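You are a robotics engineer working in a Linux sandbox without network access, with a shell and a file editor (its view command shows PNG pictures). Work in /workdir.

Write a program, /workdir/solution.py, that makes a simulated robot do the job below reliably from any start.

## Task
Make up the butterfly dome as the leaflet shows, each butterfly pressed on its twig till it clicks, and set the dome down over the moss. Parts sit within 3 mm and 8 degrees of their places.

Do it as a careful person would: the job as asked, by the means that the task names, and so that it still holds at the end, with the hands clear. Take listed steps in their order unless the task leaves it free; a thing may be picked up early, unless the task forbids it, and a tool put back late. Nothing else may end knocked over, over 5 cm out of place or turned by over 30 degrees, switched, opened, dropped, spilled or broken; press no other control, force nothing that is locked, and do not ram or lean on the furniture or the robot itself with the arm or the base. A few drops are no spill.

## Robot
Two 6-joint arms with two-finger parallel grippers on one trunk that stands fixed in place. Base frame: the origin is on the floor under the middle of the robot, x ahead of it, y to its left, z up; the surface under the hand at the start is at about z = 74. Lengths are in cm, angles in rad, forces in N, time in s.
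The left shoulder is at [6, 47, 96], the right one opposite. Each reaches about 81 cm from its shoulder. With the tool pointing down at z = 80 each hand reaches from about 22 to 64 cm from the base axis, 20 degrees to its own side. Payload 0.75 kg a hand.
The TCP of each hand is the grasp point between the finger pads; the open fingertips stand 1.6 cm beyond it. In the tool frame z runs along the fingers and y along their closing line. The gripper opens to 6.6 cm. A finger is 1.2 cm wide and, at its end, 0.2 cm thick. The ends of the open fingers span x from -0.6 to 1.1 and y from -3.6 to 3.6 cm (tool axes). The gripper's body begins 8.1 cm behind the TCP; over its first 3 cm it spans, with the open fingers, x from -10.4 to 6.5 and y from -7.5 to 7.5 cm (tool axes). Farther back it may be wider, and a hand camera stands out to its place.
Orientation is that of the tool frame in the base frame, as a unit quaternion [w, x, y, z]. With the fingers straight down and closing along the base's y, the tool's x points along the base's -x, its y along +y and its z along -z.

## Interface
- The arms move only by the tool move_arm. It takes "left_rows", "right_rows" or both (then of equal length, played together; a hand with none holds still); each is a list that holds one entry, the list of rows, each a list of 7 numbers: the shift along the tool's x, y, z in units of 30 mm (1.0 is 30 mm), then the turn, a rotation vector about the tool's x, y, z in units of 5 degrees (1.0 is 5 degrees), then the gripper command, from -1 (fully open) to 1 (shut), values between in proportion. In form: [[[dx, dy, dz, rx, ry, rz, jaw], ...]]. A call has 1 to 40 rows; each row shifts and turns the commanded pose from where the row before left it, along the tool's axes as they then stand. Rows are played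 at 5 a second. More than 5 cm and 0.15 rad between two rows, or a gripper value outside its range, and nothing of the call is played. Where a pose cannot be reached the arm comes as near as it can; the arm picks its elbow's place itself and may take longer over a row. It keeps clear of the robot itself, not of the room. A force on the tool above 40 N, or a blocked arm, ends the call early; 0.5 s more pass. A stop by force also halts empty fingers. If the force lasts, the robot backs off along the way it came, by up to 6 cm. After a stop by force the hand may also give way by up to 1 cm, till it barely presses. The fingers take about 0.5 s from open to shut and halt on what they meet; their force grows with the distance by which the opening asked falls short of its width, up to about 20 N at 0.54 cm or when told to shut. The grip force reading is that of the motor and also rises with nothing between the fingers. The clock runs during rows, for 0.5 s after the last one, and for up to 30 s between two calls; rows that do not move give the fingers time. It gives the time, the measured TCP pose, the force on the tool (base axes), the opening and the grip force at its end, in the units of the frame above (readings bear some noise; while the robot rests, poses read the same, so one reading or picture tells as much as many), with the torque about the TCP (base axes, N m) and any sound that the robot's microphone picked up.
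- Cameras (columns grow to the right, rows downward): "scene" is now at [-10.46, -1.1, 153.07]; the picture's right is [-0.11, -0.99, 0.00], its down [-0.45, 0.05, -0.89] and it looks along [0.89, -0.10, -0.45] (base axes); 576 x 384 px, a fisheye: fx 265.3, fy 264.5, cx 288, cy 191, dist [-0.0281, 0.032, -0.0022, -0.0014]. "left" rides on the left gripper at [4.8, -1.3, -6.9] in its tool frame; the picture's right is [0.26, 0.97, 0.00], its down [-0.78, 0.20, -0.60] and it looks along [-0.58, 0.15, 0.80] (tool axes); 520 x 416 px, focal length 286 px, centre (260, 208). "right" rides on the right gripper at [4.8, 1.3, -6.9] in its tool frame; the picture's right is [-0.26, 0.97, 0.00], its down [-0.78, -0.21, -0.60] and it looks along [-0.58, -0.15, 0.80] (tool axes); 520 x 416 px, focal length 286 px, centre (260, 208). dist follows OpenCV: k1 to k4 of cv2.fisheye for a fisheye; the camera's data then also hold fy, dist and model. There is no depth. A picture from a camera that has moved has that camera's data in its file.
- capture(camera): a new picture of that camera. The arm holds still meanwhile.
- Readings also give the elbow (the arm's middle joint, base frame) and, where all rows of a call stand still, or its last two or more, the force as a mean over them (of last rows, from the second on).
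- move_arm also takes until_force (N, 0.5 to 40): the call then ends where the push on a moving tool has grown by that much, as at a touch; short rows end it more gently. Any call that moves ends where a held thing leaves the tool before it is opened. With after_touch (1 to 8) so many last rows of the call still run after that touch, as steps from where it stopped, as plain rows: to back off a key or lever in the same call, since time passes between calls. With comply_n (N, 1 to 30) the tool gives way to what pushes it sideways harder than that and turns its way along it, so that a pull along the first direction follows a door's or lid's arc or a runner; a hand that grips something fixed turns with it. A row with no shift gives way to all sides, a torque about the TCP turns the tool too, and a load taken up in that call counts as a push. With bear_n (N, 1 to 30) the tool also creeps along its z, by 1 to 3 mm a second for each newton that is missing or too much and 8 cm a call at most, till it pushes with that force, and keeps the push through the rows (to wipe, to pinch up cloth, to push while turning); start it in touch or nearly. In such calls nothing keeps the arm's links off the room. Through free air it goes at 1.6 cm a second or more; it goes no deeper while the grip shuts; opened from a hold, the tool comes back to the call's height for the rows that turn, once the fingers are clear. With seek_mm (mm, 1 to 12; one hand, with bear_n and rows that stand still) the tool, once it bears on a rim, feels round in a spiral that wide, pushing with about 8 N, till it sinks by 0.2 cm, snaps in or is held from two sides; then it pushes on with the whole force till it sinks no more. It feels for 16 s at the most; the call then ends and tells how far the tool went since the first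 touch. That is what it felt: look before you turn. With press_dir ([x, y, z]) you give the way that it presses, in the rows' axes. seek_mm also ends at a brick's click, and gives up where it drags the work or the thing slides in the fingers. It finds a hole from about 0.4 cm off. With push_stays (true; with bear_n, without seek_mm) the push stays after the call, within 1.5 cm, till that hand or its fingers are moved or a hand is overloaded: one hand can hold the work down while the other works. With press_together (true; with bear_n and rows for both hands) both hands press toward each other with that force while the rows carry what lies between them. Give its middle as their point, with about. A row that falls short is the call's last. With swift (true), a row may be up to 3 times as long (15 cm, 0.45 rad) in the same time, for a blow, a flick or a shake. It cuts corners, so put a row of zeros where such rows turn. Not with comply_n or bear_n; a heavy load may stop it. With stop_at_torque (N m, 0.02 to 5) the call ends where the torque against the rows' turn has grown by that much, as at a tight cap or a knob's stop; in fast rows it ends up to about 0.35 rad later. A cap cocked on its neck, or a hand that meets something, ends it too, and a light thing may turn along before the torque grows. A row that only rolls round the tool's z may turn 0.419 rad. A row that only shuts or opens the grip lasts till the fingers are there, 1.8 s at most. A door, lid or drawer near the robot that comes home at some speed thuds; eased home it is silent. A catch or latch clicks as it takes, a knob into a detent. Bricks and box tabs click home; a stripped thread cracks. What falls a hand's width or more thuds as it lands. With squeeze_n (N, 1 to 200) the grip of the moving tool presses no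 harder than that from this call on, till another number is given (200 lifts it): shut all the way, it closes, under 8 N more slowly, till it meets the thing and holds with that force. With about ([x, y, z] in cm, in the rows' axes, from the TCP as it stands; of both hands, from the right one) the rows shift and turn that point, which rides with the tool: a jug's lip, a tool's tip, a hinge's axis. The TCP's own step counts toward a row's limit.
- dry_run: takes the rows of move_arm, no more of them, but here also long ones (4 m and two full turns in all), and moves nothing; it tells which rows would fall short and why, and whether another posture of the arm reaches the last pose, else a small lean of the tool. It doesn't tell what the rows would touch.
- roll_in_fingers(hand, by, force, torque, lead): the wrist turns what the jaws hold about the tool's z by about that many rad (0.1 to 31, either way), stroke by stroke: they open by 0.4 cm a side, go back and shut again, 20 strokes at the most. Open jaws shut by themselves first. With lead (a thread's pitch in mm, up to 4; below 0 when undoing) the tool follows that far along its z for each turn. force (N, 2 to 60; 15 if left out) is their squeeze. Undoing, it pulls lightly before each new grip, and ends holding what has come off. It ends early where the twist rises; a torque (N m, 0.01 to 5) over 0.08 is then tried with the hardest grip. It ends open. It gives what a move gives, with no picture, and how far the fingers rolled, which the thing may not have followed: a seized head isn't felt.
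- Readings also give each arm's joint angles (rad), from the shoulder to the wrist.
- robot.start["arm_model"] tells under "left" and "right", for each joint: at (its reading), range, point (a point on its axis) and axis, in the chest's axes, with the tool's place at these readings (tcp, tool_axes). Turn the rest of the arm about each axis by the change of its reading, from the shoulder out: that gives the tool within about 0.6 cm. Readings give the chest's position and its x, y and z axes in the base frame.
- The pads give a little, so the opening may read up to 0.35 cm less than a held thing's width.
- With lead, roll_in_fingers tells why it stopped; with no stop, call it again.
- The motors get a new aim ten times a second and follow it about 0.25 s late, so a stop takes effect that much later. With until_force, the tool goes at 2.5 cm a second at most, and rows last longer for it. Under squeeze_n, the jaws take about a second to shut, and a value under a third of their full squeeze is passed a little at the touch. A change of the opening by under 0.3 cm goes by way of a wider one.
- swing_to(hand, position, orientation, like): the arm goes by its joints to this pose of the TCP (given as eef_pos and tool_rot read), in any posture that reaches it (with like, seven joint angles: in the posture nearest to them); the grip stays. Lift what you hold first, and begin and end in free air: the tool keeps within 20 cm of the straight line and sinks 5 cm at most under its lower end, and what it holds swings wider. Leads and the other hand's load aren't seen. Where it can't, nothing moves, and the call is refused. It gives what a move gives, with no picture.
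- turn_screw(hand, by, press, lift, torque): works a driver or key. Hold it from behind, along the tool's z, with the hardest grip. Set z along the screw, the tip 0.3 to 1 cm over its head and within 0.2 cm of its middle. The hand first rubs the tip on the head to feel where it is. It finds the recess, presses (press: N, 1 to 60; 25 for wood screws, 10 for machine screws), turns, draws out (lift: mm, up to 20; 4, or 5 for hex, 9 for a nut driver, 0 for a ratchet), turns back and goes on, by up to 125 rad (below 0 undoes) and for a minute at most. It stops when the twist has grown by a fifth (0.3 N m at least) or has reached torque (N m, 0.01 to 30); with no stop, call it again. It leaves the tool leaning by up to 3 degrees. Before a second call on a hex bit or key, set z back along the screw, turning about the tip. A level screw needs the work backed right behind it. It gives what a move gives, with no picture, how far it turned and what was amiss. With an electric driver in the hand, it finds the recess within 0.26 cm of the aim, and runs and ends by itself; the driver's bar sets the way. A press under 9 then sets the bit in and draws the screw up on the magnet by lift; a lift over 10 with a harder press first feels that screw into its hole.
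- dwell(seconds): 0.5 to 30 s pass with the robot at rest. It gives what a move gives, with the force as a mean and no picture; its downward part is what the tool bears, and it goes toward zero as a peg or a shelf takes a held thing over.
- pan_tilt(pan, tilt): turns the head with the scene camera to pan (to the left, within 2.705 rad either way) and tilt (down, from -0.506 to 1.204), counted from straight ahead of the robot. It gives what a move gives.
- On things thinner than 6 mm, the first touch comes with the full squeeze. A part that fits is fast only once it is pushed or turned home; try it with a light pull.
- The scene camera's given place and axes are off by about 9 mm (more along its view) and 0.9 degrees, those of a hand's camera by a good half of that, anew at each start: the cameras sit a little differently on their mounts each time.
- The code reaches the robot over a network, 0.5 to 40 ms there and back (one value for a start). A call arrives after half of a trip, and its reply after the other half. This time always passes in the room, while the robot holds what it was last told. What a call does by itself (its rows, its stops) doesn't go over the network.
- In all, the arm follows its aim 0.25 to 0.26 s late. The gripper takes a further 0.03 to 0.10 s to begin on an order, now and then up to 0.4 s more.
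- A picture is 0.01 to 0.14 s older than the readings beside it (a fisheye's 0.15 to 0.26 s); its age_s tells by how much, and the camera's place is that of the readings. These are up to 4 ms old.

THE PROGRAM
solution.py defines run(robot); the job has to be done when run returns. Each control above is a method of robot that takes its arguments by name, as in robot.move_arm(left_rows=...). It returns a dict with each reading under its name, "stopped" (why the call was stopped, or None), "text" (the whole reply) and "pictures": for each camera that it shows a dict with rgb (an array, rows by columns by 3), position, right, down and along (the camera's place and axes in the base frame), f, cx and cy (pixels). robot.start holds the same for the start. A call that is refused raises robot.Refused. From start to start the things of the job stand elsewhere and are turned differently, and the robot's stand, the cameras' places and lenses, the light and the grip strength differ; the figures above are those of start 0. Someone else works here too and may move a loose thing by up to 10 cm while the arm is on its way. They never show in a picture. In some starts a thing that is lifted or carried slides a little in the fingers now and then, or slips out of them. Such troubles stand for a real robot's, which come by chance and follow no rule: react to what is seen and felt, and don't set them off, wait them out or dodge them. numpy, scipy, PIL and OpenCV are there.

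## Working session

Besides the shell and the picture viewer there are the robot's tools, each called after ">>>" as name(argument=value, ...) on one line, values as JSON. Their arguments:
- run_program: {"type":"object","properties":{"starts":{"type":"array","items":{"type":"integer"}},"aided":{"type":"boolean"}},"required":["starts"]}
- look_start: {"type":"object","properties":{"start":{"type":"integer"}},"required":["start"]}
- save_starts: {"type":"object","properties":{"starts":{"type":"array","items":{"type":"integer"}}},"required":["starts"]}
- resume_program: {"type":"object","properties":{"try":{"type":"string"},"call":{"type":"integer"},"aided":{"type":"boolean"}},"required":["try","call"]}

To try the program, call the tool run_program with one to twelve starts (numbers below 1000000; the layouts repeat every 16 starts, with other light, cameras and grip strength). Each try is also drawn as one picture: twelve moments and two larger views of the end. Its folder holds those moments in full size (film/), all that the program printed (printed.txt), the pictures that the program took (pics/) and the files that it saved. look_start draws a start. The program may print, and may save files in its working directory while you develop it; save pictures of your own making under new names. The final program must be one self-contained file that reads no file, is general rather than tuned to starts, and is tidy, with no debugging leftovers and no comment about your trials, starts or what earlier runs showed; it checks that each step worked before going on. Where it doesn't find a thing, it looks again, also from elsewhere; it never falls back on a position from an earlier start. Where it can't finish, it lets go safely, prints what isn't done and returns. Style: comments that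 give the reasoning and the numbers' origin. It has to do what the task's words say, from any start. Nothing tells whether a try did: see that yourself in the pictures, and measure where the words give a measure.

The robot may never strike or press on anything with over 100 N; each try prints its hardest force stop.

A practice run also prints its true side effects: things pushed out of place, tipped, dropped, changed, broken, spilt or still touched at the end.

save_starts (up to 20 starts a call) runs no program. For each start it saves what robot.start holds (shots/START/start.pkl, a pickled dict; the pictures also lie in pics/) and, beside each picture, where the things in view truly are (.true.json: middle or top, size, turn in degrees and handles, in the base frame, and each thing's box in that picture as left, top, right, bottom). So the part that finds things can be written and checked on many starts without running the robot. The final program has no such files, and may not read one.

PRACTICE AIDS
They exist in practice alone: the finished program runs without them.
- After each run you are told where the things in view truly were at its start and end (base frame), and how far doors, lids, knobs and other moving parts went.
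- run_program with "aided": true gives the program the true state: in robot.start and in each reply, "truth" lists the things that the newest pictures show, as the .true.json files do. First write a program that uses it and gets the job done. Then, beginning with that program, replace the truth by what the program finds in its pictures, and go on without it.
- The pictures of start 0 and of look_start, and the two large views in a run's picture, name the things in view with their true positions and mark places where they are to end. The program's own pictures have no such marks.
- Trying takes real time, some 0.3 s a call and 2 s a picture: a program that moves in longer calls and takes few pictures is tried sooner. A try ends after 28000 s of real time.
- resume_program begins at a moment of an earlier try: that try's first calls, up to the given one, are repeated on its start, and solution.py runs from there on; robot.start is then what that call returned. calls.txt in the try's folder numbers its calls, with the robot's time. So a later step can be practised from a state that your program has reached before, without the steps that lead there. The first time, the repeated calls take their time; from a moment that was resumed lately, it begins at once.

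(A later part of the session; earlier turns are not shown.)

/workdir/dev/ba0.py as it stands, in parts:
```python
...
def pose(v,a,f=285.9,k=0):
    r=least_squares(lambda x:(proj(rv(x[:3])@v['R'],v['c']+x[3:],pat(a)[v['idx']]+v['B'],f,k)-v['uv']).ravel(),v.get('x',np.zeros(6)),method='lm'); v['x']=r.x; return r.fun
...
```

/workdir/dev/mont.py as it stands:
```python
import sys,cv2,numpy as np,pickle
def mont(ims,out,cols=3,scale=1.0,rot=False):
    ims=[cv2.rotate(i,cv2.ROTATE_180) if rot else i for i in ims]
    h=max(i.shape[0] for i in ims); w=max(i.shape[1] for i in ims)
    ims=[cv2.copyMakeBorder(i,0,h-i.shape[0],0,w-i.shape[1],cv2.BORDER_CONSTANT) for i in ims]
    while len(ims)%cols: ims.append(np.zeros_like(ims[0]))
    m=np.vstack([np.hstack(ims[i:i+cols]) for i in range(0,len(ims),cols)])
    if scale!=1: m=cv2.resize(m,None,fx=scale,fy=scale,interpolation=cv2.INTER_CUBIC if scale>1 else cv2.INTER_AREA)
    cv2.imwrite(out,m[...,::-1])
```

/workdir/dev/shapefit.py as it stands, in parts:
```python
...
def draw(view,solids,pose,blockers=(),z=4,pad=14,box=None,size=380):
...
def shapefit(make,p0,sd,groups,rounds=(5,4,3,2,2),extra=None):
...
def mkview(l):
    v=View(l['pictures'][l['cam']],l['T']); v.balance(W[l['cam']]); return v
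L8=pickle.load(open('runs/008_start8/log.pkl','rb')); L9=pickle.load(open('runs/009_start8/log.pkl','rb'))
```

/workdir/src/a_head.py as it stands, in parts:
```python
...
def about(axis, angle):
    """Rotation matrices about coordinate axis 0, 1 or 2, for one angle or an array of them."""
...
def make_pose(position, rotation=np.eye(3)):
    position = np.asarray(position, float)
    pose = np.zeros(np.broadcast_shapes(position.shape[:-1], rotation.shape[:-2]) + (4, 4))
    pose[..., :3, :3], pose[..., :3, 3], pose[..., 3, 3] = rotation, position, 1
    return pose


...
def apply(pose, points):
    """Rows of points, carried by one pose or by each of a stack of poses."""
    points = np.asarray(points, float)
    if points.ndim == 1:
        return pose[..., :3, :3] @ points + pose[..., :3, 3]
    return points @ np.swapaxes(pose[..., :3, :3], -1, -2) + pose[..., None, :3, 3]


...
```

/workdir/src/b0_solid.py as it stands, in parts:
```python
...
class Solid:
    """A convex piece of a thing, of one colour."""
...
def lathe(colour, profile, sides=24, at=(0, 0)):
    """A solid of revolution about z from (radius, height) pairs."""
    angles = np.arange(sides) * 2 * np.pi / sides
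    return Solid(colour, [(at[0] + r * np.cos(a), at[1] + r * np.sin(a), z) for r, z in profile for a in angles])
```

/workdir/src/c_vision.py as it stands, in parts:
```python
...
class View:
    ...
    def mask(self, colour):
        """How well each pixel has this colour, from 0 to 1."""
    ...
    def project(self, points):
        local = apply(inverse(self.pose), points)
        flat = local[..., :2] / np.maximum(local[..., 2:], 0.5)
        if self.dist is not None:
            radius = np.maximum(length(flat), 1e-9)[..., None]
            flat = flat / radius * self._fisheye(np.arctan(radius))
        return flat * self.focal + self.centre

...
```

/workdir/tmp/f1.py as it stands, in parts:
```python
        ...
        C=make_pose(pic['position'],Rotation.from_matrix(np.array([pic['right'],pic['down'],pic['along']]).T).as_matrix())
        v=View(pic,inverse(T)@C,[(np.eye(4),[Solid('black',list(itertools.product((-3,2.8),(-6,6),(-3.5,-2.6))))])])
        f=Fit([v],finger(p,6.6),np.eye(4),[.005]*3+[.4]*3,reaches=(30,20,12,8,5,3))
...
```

View /workdir/tmp/a.png

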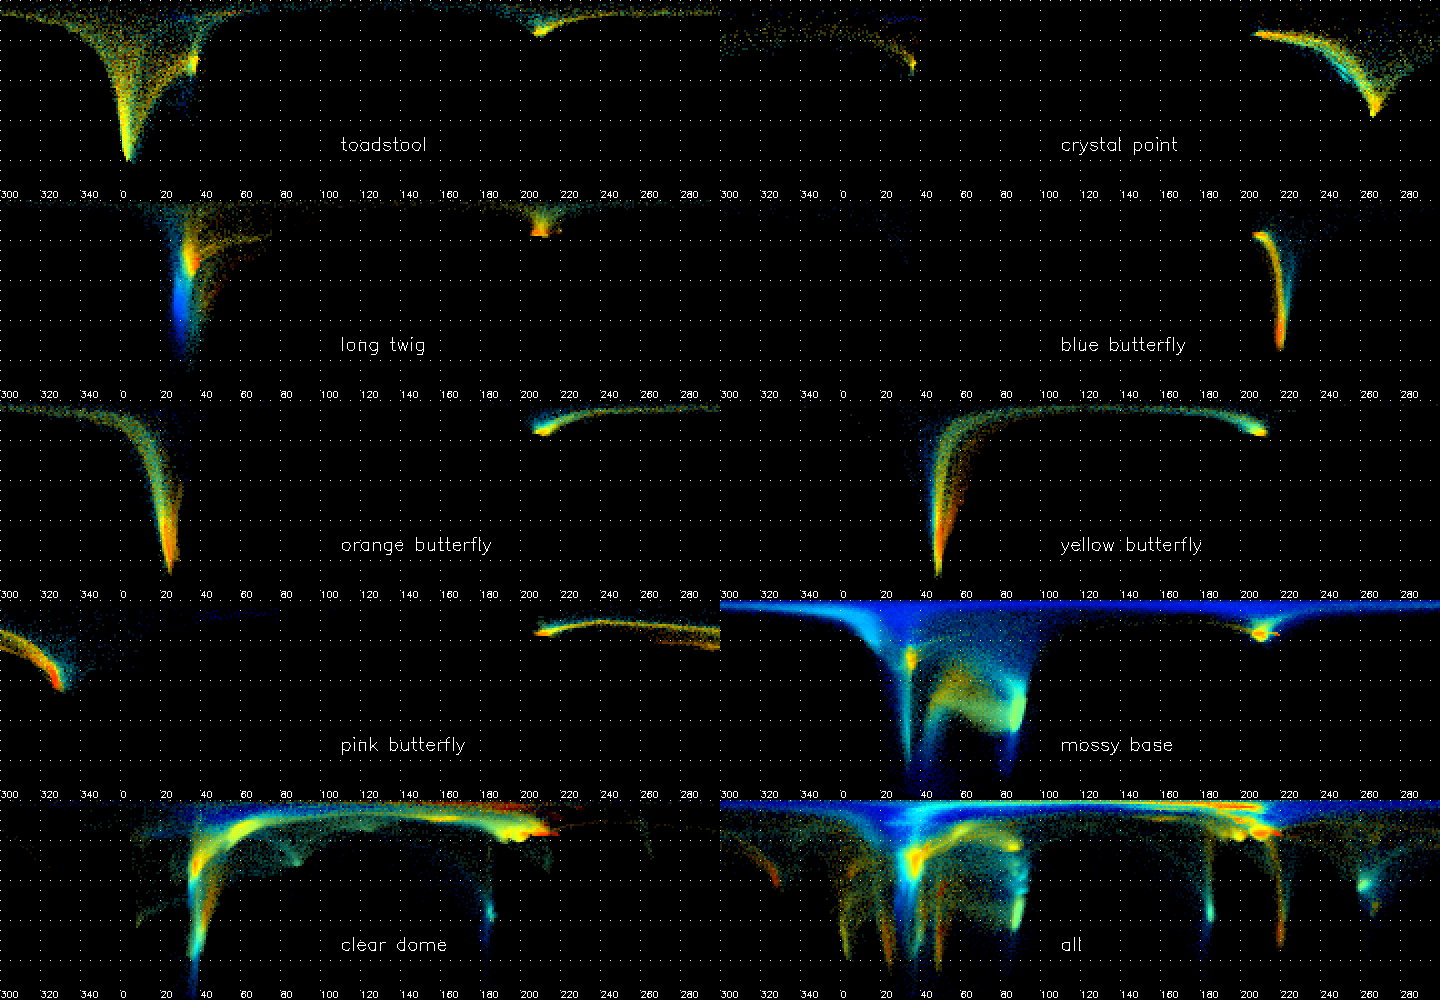

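```bash
cd /workdir; sed -i "s/\[Solid('black',list(itertools.product((-3,2.8),(-6,6),(-3.5,-2.6))))\]/[Solid('black',list(itertools.product((-4,4),(s*3.1,s*7),(-3.1,-2.85)))) for s in (1,-1)]/" tmp/f1.py; rm tmp/a.png; time python3 tmp/f1.py 2>&1 | tail -12
```

```text
params [0.587, -0.408, 1.721, 0.155, 1.655, -1.913, 0.379, 1.549, 0.567, 0.002] rms 0.28524806479858206
[ 0.373 -0.068 -0.319] [ 0.259 -0.02  -0.074] [0.372 0.3   0.53 ]
params [0.897, -0.101, 1.715, 0.159, 1.93, -1.626, 0.39, 1.643, 0.231, 0.008] rms 0.24540585959588063
[ 0.055 -0.065 -0.284] [-0.059 -0.023 -0.049] [0.374 0.3   0.536]
[ 0.895 -0.103  1.548  0.159  1.928 -1.628  0.39   1.643  0.231  0.008] [-0.707 -0.261  0.169] [ 0.374  0.14  -0.956] [0.367 0.327 0.462]
real	0m34.402s
user	0m43.709s
sys	0m0.352s
```

View /workdir/tmp/a.png

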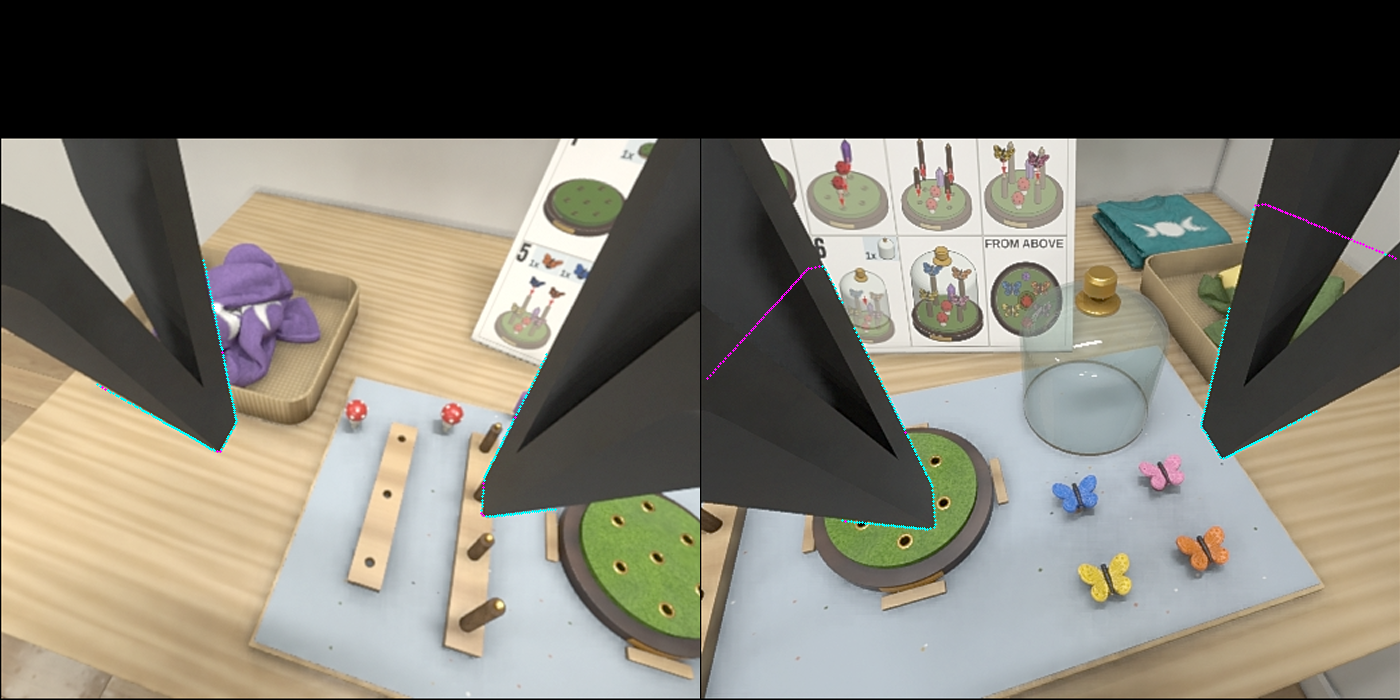

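```bash
cd /workdir; cat >> dev/shapefit.py <<'E'
FINGER=[(1.6,-0.13,0.87,0.0,0.16),(-3.0,-1.62,1.88,0.39,2.03),(-4.4,-2.1,3.1,0.5,2.6),(-7.5,-2.6,3.1,0.7,3.2)]
def fingers(w): return [Solid('black',[(x,s*(w/2+y),z) for z,x0,x1,y0,y1 in FINGER[k:k+2] for x in (x0,x1) for y in (y0,y1)]) for k in range(3) for s in (1,-1)]
def mk(l):
    v=mkview(l); v.blockers=[(l['tool'],fingers(l['w']))]
    if 'other' in l: v.blockers.append((l['other'],fingers(l.get('ow',6.6))))
    return v
B=np.array([39.5,-1.5,77.5])
HOLES=np.array([[5.2,0],[0,0],[-4.5,0],[2.7,3.1],[2.7,-3.1],[-1.9,3.4],[-1.9,-3.4]])
E
cat > tmp/f2.py <<'E'
exec(open('dev/shapefit.py').read())
def base(p): return [lathe('moss',[(p[0],p[1]),(p[0],p[2])],96,(p[3],p[4]))]+[lathe('hole',[(p[5],0),(p[5],p[6])],24,h) for h in HOLES]
p=[6.5,-.02,-.6,0.3,0,.6,.05]; G=[]; out=[]
for l in L8[:10]:
    v=mk(l); f=Fit([v],base(p),make_pose(B),[.05]*3+[2]*3,reaches=(25,20,12,8,5,3))
    if f.share>.5: G.append(dict(views=[v],pose=f.pose,spread=np.array([.05]*3+[1]*3)))
print(len(G)); p=shapefit(base,p,np.array([1,.05,1,1,1,1,.05]),G); out+=[draw(g['views'][0],base(p),g['pose']) for g in G[1:3]]
g=G[2]; out.append(draw(g['views'][0],base(p),g['pose'],box=g['views'][0].project(apply(g['pose'],base(p)[6].corners))))
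def twig(p,Ln): return [lathe('bark',[(p[0]-p[6],0),(p[0],.12),(p[0],p[1])]),lathe('bark',[(p[2],p[1]),(p[2],Ln-p[3])]),lathe('brass',[(p[4],Ln-p[3]),(p[4],Ln-.17),(p[5],Ln)])]
p=[.37,1,.65,.7,.3,.17,.05]; G=[]
for idx,Ln,pos in (([20],9.4,[29,14.5,75.2]),([19],9.4,[29,14.5,75.2]),([31],6,[35,14.5,75.2]),([22],9.4,None),([27],9.4,None),([33],6,None),([37],6,None),([38],6,None)):
    V=[mk(L8[i]) for i in idx]; bl=[(np.eye(4),[Solid('x',list(itertools.product((26,50),(13,16),(75,76.7))))])]
    if pos is None: pos=apply(L8[idx[0]]['tool'],[0,0,.8])-[0,0,(7.8 if Ln>7 else 4.8)]
    f=Fit(V,twig(p,Ln),make_pose(pos),[.03]*3+[.5]*3,bl); G.append(dict(views=V,pose=f.pose,spread=np.array([.03]*3+[.5]*3),blockers=bl,L=Ln))
for Ln in (9.4,6):
    GG=[g for g in G if g['L']==Ln]; q=shapefit(lambda p:twig(p,Ln),p,np.array([.2,.3,.2,.3,.2,.1,.1]),GG); out+=[draw(g['views'][0],twig(q,Ln),g['pose'],g['blockers']) for g in (GG[0],GG[-1])][Ln>7:]
def crystal(p): return [lathe('purple',[(p[0]-p[5],0),(p[0],.12),(p[0],p[1])]),lathe('purple',[(p[2],p[1]),(p[3],p[4]),(0.01,5.4)],6)]
p=[.37,1,.75,.93,4.2,.05]; G=[]
for i in (52,53,54,55,59,60):
    l=L8[i]; t=[t for t in l['truth'] if t['name'].startswith('crystal')][0]; V=[mk(l)]
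    f=Fit(V,crystal(p),make_pose(np.array(t['centre'])-[0,0,2.7],about(2,(t['yaw']+90)*DEG)),[.03]*3+[.5]*3); G.append(dict(views=V,pose=f.pose,spread=np.array([.03]*3+[.5]*3)))
p=shapefit(crystal,p,np.array([.3]*6),G); out+=[draw(g['views'][0],crystal(p),g['pose']) for g in (G[1],G[-1])]
def toad(p): return [lathe('cream',[(p[0]-.05,0),(p[0],.12),(p[0],p[1])]),lathe('cream',[(p[2],p[1]),(p[3],p[4])]),lathe('red',[(p[5],p[4]),(p[6],p[4]+.2),(p[7],3.3),(p[8],3.7),(p[9],4.0),(p[10],4.2)])]
p=[.37,1,.62,.5,2.7,1.15,1.22,1.15,.9,.55,.1]; G=[]
for Lg,i,pos in ((L8,20,0),(L8,41,0),(L8,42,0),(L8,20,1),(L8,19,1),(L8,25,0),(L8,52,1),(L9,20,1),(L8,31,1),(L8,30,1)):
    l=Lg[i]; V=[mk(l)]
    f=Fit(V,toad(p),make_pose([[31.2,19.3,75.1],[54.1,18.5,75.1]][pos]),[.005]*3+[.5]*3)
    if f.share>.4: G.append(dict(views=V,pose=f.pose,spread=np.array([.005]*3+[.15]*3))); print(f.pose[:3,3],end='')
p=shapefit(toad,p,np.array([.2]*11),G); out+=[draw(g['views'][0],toad(p),g['pose']) for g in G[0:1]+G[2:5]]
mont(out,'tmp/a.png',4)
E
time python3 tmp/f2.py 2>&1 | tail -12
```

```text
9
params [6.555, 0.067, -0.709, 0.214, -0.004, 0.607, 0.067] rms 0.26081689354631765
params [0.408, 1.117, 0.659, 0.768, 0.326, 0.204, 0.016] rms 0.2553491046152427
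params [0.407, 1.161, 0.665, 0.777, 0.326, 0.159, 0.076] rms 0.2612021716418202
params [0.387, 1.229, 0.793, 0.924, 4.064, 0.013] rms 0.3100143032322414
[30.681 19.341 75.798][30.986 19.627 75.638][30.966 19.696 75.854][53.78  18.536 75.23 ][53.877 18.485 75.281][31.223 19.098 75.397][54.15  18.313 75.11 ][54.095 18.496 74.966][53.73  18.515 75.238]params [0.381, 1.171, 0.646, 0.542, 2.492, 1.121, 1.184, 1.129, 0.904, 0.511, 0.009] rms 0.4211984346780281
real	0m17.893s
user	0m28.714s
sys	0m0.198s
```

View /workdir/tmp/a.png

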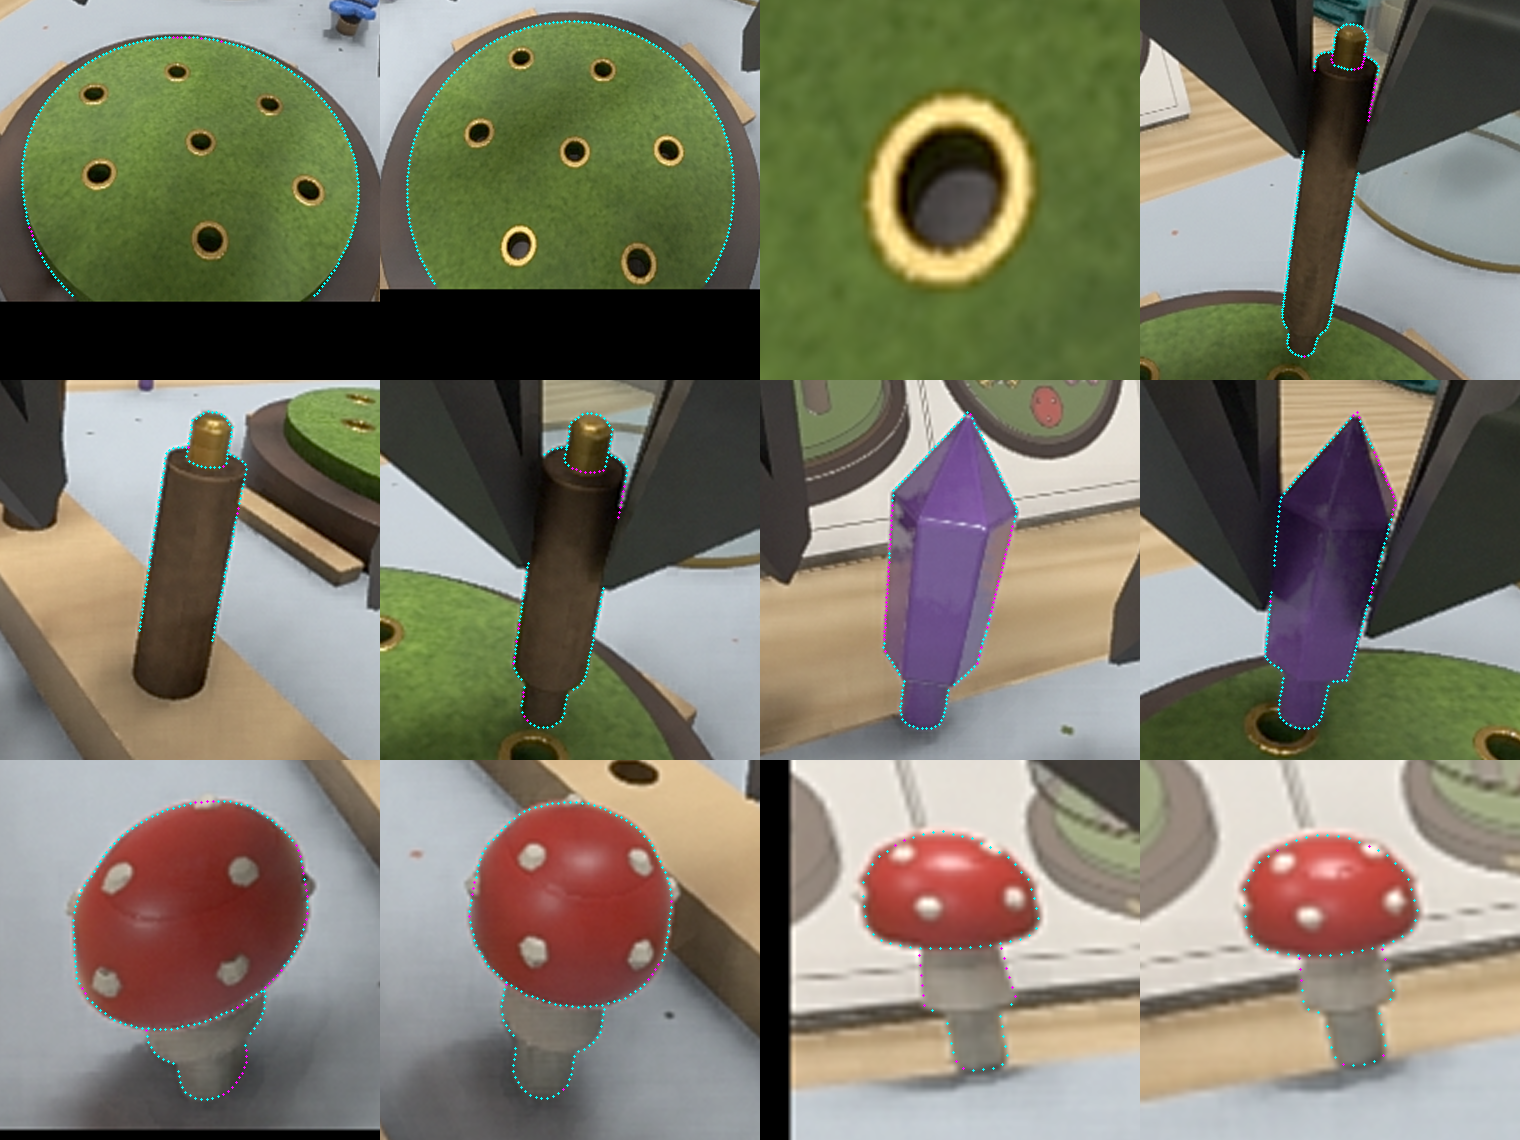

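```bash
cd /workdir
cat > tmp/f3.py <<'E'
exec(open('dev/shapefit.py').read())
HOLES-=[.2,0]
def base(p): return [lathe('moss',[(p[0],-.02),(p[0],p[1])],96,(p[2],0))]+[lathe('hole',[(p[3],p[4]),(p[3],p[4]+.01)],24,h) for h in HOLES]
p=[6.55,-.75,0,.6,.02]; G=[]; out=[]
for l in L8[:10]:
    v=mk(l); f=Fit([v],base(p),make_pose(B),[.05]*3+[2]*3,reaches=(25,20,12,8,5,3))
    if f.share>.5: G.append(dict(views=[v],pose=f.pose,spread=np.array([.05]*3+[1]*3)))
pb=p=shapefit(base,p,np.array([1,1,1,1,.1]),G); out+=[draw(g['views'][0],base(p),g['pose']) for g in G[1:2]]
N=7
def fly(p,c):
    S=[lathe('black',[(p[0],0),(p[0],p[1])]),Solid('black',[(x,r*np.cos(a),p[2]+r*np.sin(a)) for x,r in ((-1.05,.1),(.3,.23),(1.0,.13)) for a in np.arange(8)*np.pi/4])]
    t=np.arange(24)*np.pi/12
    for k in (0,1):
        cx,cy,a,b,an,egg,dz=p[6+N*k:6+N*k+N]; u=a*np.cos(t); w=b*np.sin(t)*(1+egg*np.cos(t)); x=cx+u*np.cos(an)-w*np.sin(an); y=cy+u*np.sin(an)+w*np.cos(an)
        for s in (1,-1): S.append(Solid(c,[(xx,s*(yy-h*np.sin(p[4])),p[3]+dz+yy*np.tan(p[4])+h*np.cos(p[4])) for xx,yy in zip(x,y) for h in (-p[5]/2,p[5]/2)]))
    return S
p=[.65,.9,1.25,.95,.33,.35, .65,1.1,1.1,.65,.9,.1,0, -.65,.85,.85,.6,2.3,.1,0]; G=[]
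for Lg,i,c in [(L9,i,'blue') for i in (10,11,13,16,18,20)]+[(L9,i,'pink') for i in (10,13,21,22,23,24,25,26)]+[(L9,i,'orange') for i in (24,25)]+[(L8,i,'blue') for i in (27,28,38)]:
    l=Lg[i]; t=[t for t in l['truth'] if t['name'].startswith(c+' b')]
    if not t: continue
    t=t[0]; l['ow']=3.62; V=[mk(l)]; R=about(2,(t['yaw']+90)*DEG)
    if i in(13,16,18) and c=='blue':
        if i==13: R=about(1,-t['tilt']*DEG); P=make_pose(t['centre']-R@[.1,0,.9],R)
        else: P=l['other']@held
    else: P=make_pose(t['centre']-R@[.1,0,.9],R)
    f=Fit(V,fly(p,c),P,[.03]*3+[.5]*3,reaches=(20,12,8,5,3,3))
    if i==13 and c=='blue': held=inverse(l['tool'])@f.pose
    if f.share>.25: G.append(dict(views=V,pose=f.pose,spread=np.array([.02]*3+[.3]*3),c=c)); V[0].masks['wing']=V[0].mask(c)
def size(S):
    C=np.concatenate([s.corners for s in S]); return (np.ptp(C,axis=0)-[2.9,4.1,1.8])*30
sd=np.array([.2,.1,.2,.3,.3,.2]+[.3,.3,.3,.3,.5,.2,.03]*2)
p=shapefit(lambda p:fly(p,'wing'),p,sd,G,extra=size,rounds=(6,5,4,3,2,2)); print(len(G),size(fly(p,'a'))/30)
out+=[draw(g['views'][0],fly(p,'wing'),g['pose']) for g in G[2:5]+G[-8:-3]]
def dome(p): return [lathe('rim',[(p[0],0),(p[0],p[1])],96),lathe('brass',[(p[2],p[3]),(p[2],p[3]+.2)]),lathe('brass',[(p[4],p[3]),(p[4],p[5])]),lathe('brass',[(p[6]-.15,p[5]),(p[6],p[5]+.15),(p[6],16.5-p[7]),(p[6]-p[7],16.5)])]
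COLOURS['rim']=(42,22,(.2,2),(.05,.52))
p=[7.1,.35,1.7,14,.7,15,1.1,.2]; G=[]
for Lg,i in [(L8,i) for i in (0,2,3,4,19,20,30,31)]+[(L9,i) for i in (24,25,27,28)]:
    l=Lg[i]; V=[mk(l)]; t=[t for t in l['truth'] if t['name']=='clear dome'][0]
    f=Fit(V,dome(p),make_pose(np.array(t['centre'])-[0,0,8.25]),[.02]*3+[.5]*3,reaches=(16,12,8,5,3)); print(round(f.share,2),end=' ')
    if f.share>.2: G.append(dict(views=V,pose=f.pose,spread=np.array([.02]*3+[.5]*3)))
p=shapefit(dome,p,np.array([.005,.2,.3,.5,.3,.5,.3,.1]),G); out+=[draw(g['views'][0],dome(p),g['pose']) for g in G[0:1]]
out+=[draw(g['views'][0],dome(p),g['pose'],box=g['views'][0].project(apply(g['pose'],np.concatenate([s.corners for s in dome(p)[1:]])))) for g in (G[0],G[-3])]
mont(out,'tmp/a.png',4)
E
time python3 tmp/f3.py 2>&1 | tail -12
```

```text
params [6.555, -0.79, 0.011, 0.617, -0.062] rms 0.271229314543071
params [0.722, 0.979, 1.479, 1.065, 0.239, 0.36, 0.587, 1.157, 1.027, 0.667, 0.87, -0.006, 0.012, -0.694, 0.832, 0.754, 0.623, 2.424, 0.27, -0.011] rms 0.4797570919485947
19 [-0.044  0.087 -0.049]
0.04 0.35 0.33 0.34 0.11 0.29 0.0 0.16 0.5 0.45 0.19 0.51 params [7.1, 0.599, 1.999, 14.055, 0.692, 15.182, 1.408, 0.034] rms 0.38571461213306035
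real	0m54.701s
user	1m4.945s
sys	0m0.303s
```

View /workdir/tmp/a.png

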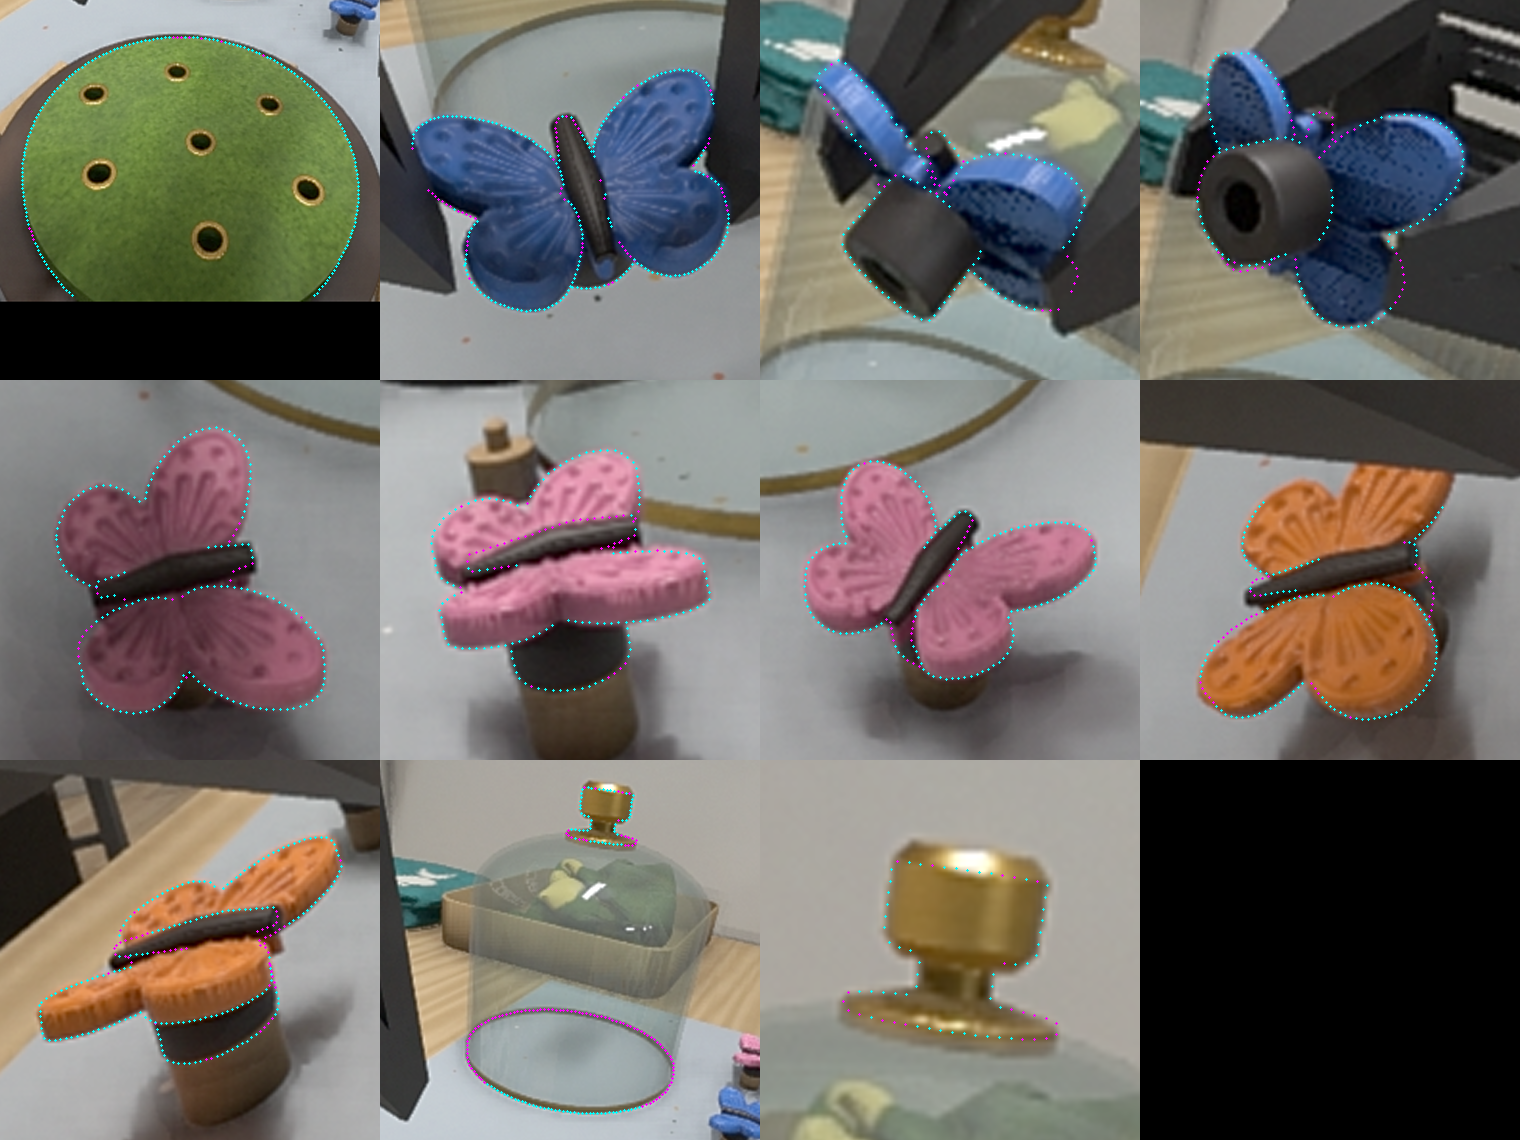

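```bash
cd /workdir; ls; ls src dev tmp runs; cat src/a_head.py src/b0_solid.py
```

```text
dev
pics
runs
shots
solution.py
src
start0
tmp
dev:
ba0.py
ba1.py
e1.py
e2.py
e3.py
e4.py
e5.py
e6.py
e7.py
lib0.py
lib1.py
mont.py
rings0.py
shapefit.py

runs:
002_start1
003_start0
004_start8
005_start10
005_start15
005_start8
006_start10
007_start10
008_start8
009_start8

src:
a_head.py
b0_solid.py
c_vision.py

tmp:
a.png
col.py
f1.py
f2.py
f3.py
left_0.png
left_1.png
left_2.png
left_3.png
right_0.png
right_1.png
right_2.png
right_3.png
scene_0.png
scene_1.png
scene_2.png
scene_3.png
t.py
truth.py
"""Make up the butterfly dome as its leaflet shows.

Leaflet: (2) the crystal into the rear hole, the toadstools into the middle and the front one;
(3) the long twigs into the rear pair of holes, the short ones into the front pair; (4) yellow
and pink onto the short twigs; (5) blue and orange onto the long ones, all heads to the rear;
(6) the dome over the moss.

The arms are read a centimetre and some degrees wrong, and the pegs need a millimetre. So each arm
is first calibrated on the base, and each part is then placed by eye: its outline and that of its
place are fitted in the same pictures, one by the carrying hand and one, from the side, by the other.

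Lengths are in cm and angles in rad. A pose is a 4 x 4 matrix, in the base frame unless said otherwise.
"""
import itertools

import cv2
import numpy as np
from scipy.optimize import least_squares
from scipy.spatial import ConvexHull
from scipy.spatial.transform import Rotation

DEG = np.pi / 180
UP = np.array([0.0, 0.0, 1.0])


class Failed(Exception):
    """A step did not work; the message says how."""


# ---------------------------------------------------------------- poses

def rot(vector):
    return Rotation.from_rotvec(vector).as_matrix()


def rotvec(matrix):
    return Rotation.from_matrix(matrix).as_rotvec()


def about(axis, angle):
    """Rotation matrices about coordinate axis 0, 1 or 2, for one angle or an array of them."""
    cos, sin = np.cos(angle), np.sin(angle)
    i, j = (axis + 1) % 3, (axis + 2) % 3
    matrix = np.zeros(np.shape(angle) + (3, 3))
    matrix[..., axis, axis] = 1
    matrix[..., i, i], matrix[..., i, j], matrix[..., j, i], matrix[..., j, j] = cos, -sin, sin, cos
    return matrix


def make_pose(position, rotation=np.eye(3)):
    position = np.asarray(position, float)
    pose = np.zeros(np.broadcast_shapes(position.shape[:-1], rotation.shape[:-2]) + (4, 4))
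    pose[..., :3, :3], pose[..., :3, 3], pose[..., 3, 3] = rotation, position, 1
    return pose


def shifted(pose, shift):
    return make_pose(shift) @ pose


def turned(pose, rotation, pivot):
    return make_pose(pivot - rotation @ pivot, rotation) @ pose


def apply(pose, points):
    """Rows of points, carried by one pose or by each of a stack of poses."""
    points = np.asarray(points, float)
    if points.ndim == 1:
        return pose[..., :3, :3] @ points + pose[..., :3, 3]
    return points @ np.swapaxes(pose[..., :3, :3], -1, -2) + pose[..., None, :3, 3]


def length(vectors):
    return np.sqrt(np.sum(np.square(vectors), axis=-1))


def unit(vectors):
    return vectors / np.maximum(length(vectors), 1e-9)[..., None]


def wrap(angle, period=2 * np.pi):
    return (angle + period / 2) % period - period / 2


def lean_of(pose):
    """The angle between a pose's z and the vertical."""
    return np.arccos(np.clip(pose[..., 2, 2], -1, 1))


def swing(a, b):
    """The shortest rotation that takes unit vector a to b."""
    axis = np.cross(a, b)
    if length(axis) < 1e-6:
        axis = np.cross(a, np.eye(3)[np.argmin(np.abs(a))])
    return rot(unit(axis) * np.arccos(np.clip(a @ b, -1, 1)))


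def yaw_of(pose):
    """The heading of a pose's x, once the pose is set upright."""
    x = swing(pose[:3, 2], UP) @ pose[:3, 0]
    return np.arctan2(x[1], x[0])


inverse = np.linalg.inv


# ---------------------------------------------------------------- shapes

class Solid:
    """A convex piece of a thing, of one colour."""

    def __init__(self, colour, corners):
        self.colour = colour
        self.corners = np.array(corners, float)
        self.planes = np.unique(ConvexHull(self.corners).equations.round(4), axis=0)
        self.middle = (self.corners.min(0) + self.corners.max(0)) / 2
        self.radius = length(self.corners - self.middle).max()

    def hides(self, eye, points):
        """Which points lie in or behind this solid, seen from the eye."""
        hidden = length(np.cross(unit(points - eye), self.middle - eye)) < self.radius
        if hidden.any():
            start = self.planes[:, :3] @ eye + self.planes[:, 3]
            rate = (points[hidden] - eye) @ self.planes[:, :3].T + 1e-12
            crossing = -start / rate
            enter = np.max(np.where(rate < 0, crossing, 0), axis=1)
            leave = np.min(np.where(rate > 0, crossing, 1), axis=1)
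            hidden[hidden] = enter < np.minimum(leave, 1)
        return hidden


def lathe(colour, profile, sides=24, at=(0, 0)):
    """A solid of revolution about z from (radius, height) pairs."""
    angles = np.arange(sides) * 2 * np.pi / sides
    return Solid(colour, [(at[0] + r * np.cos(a), at[1] + r * np.sin(a), z) for r, z in profile for a in angles])
```

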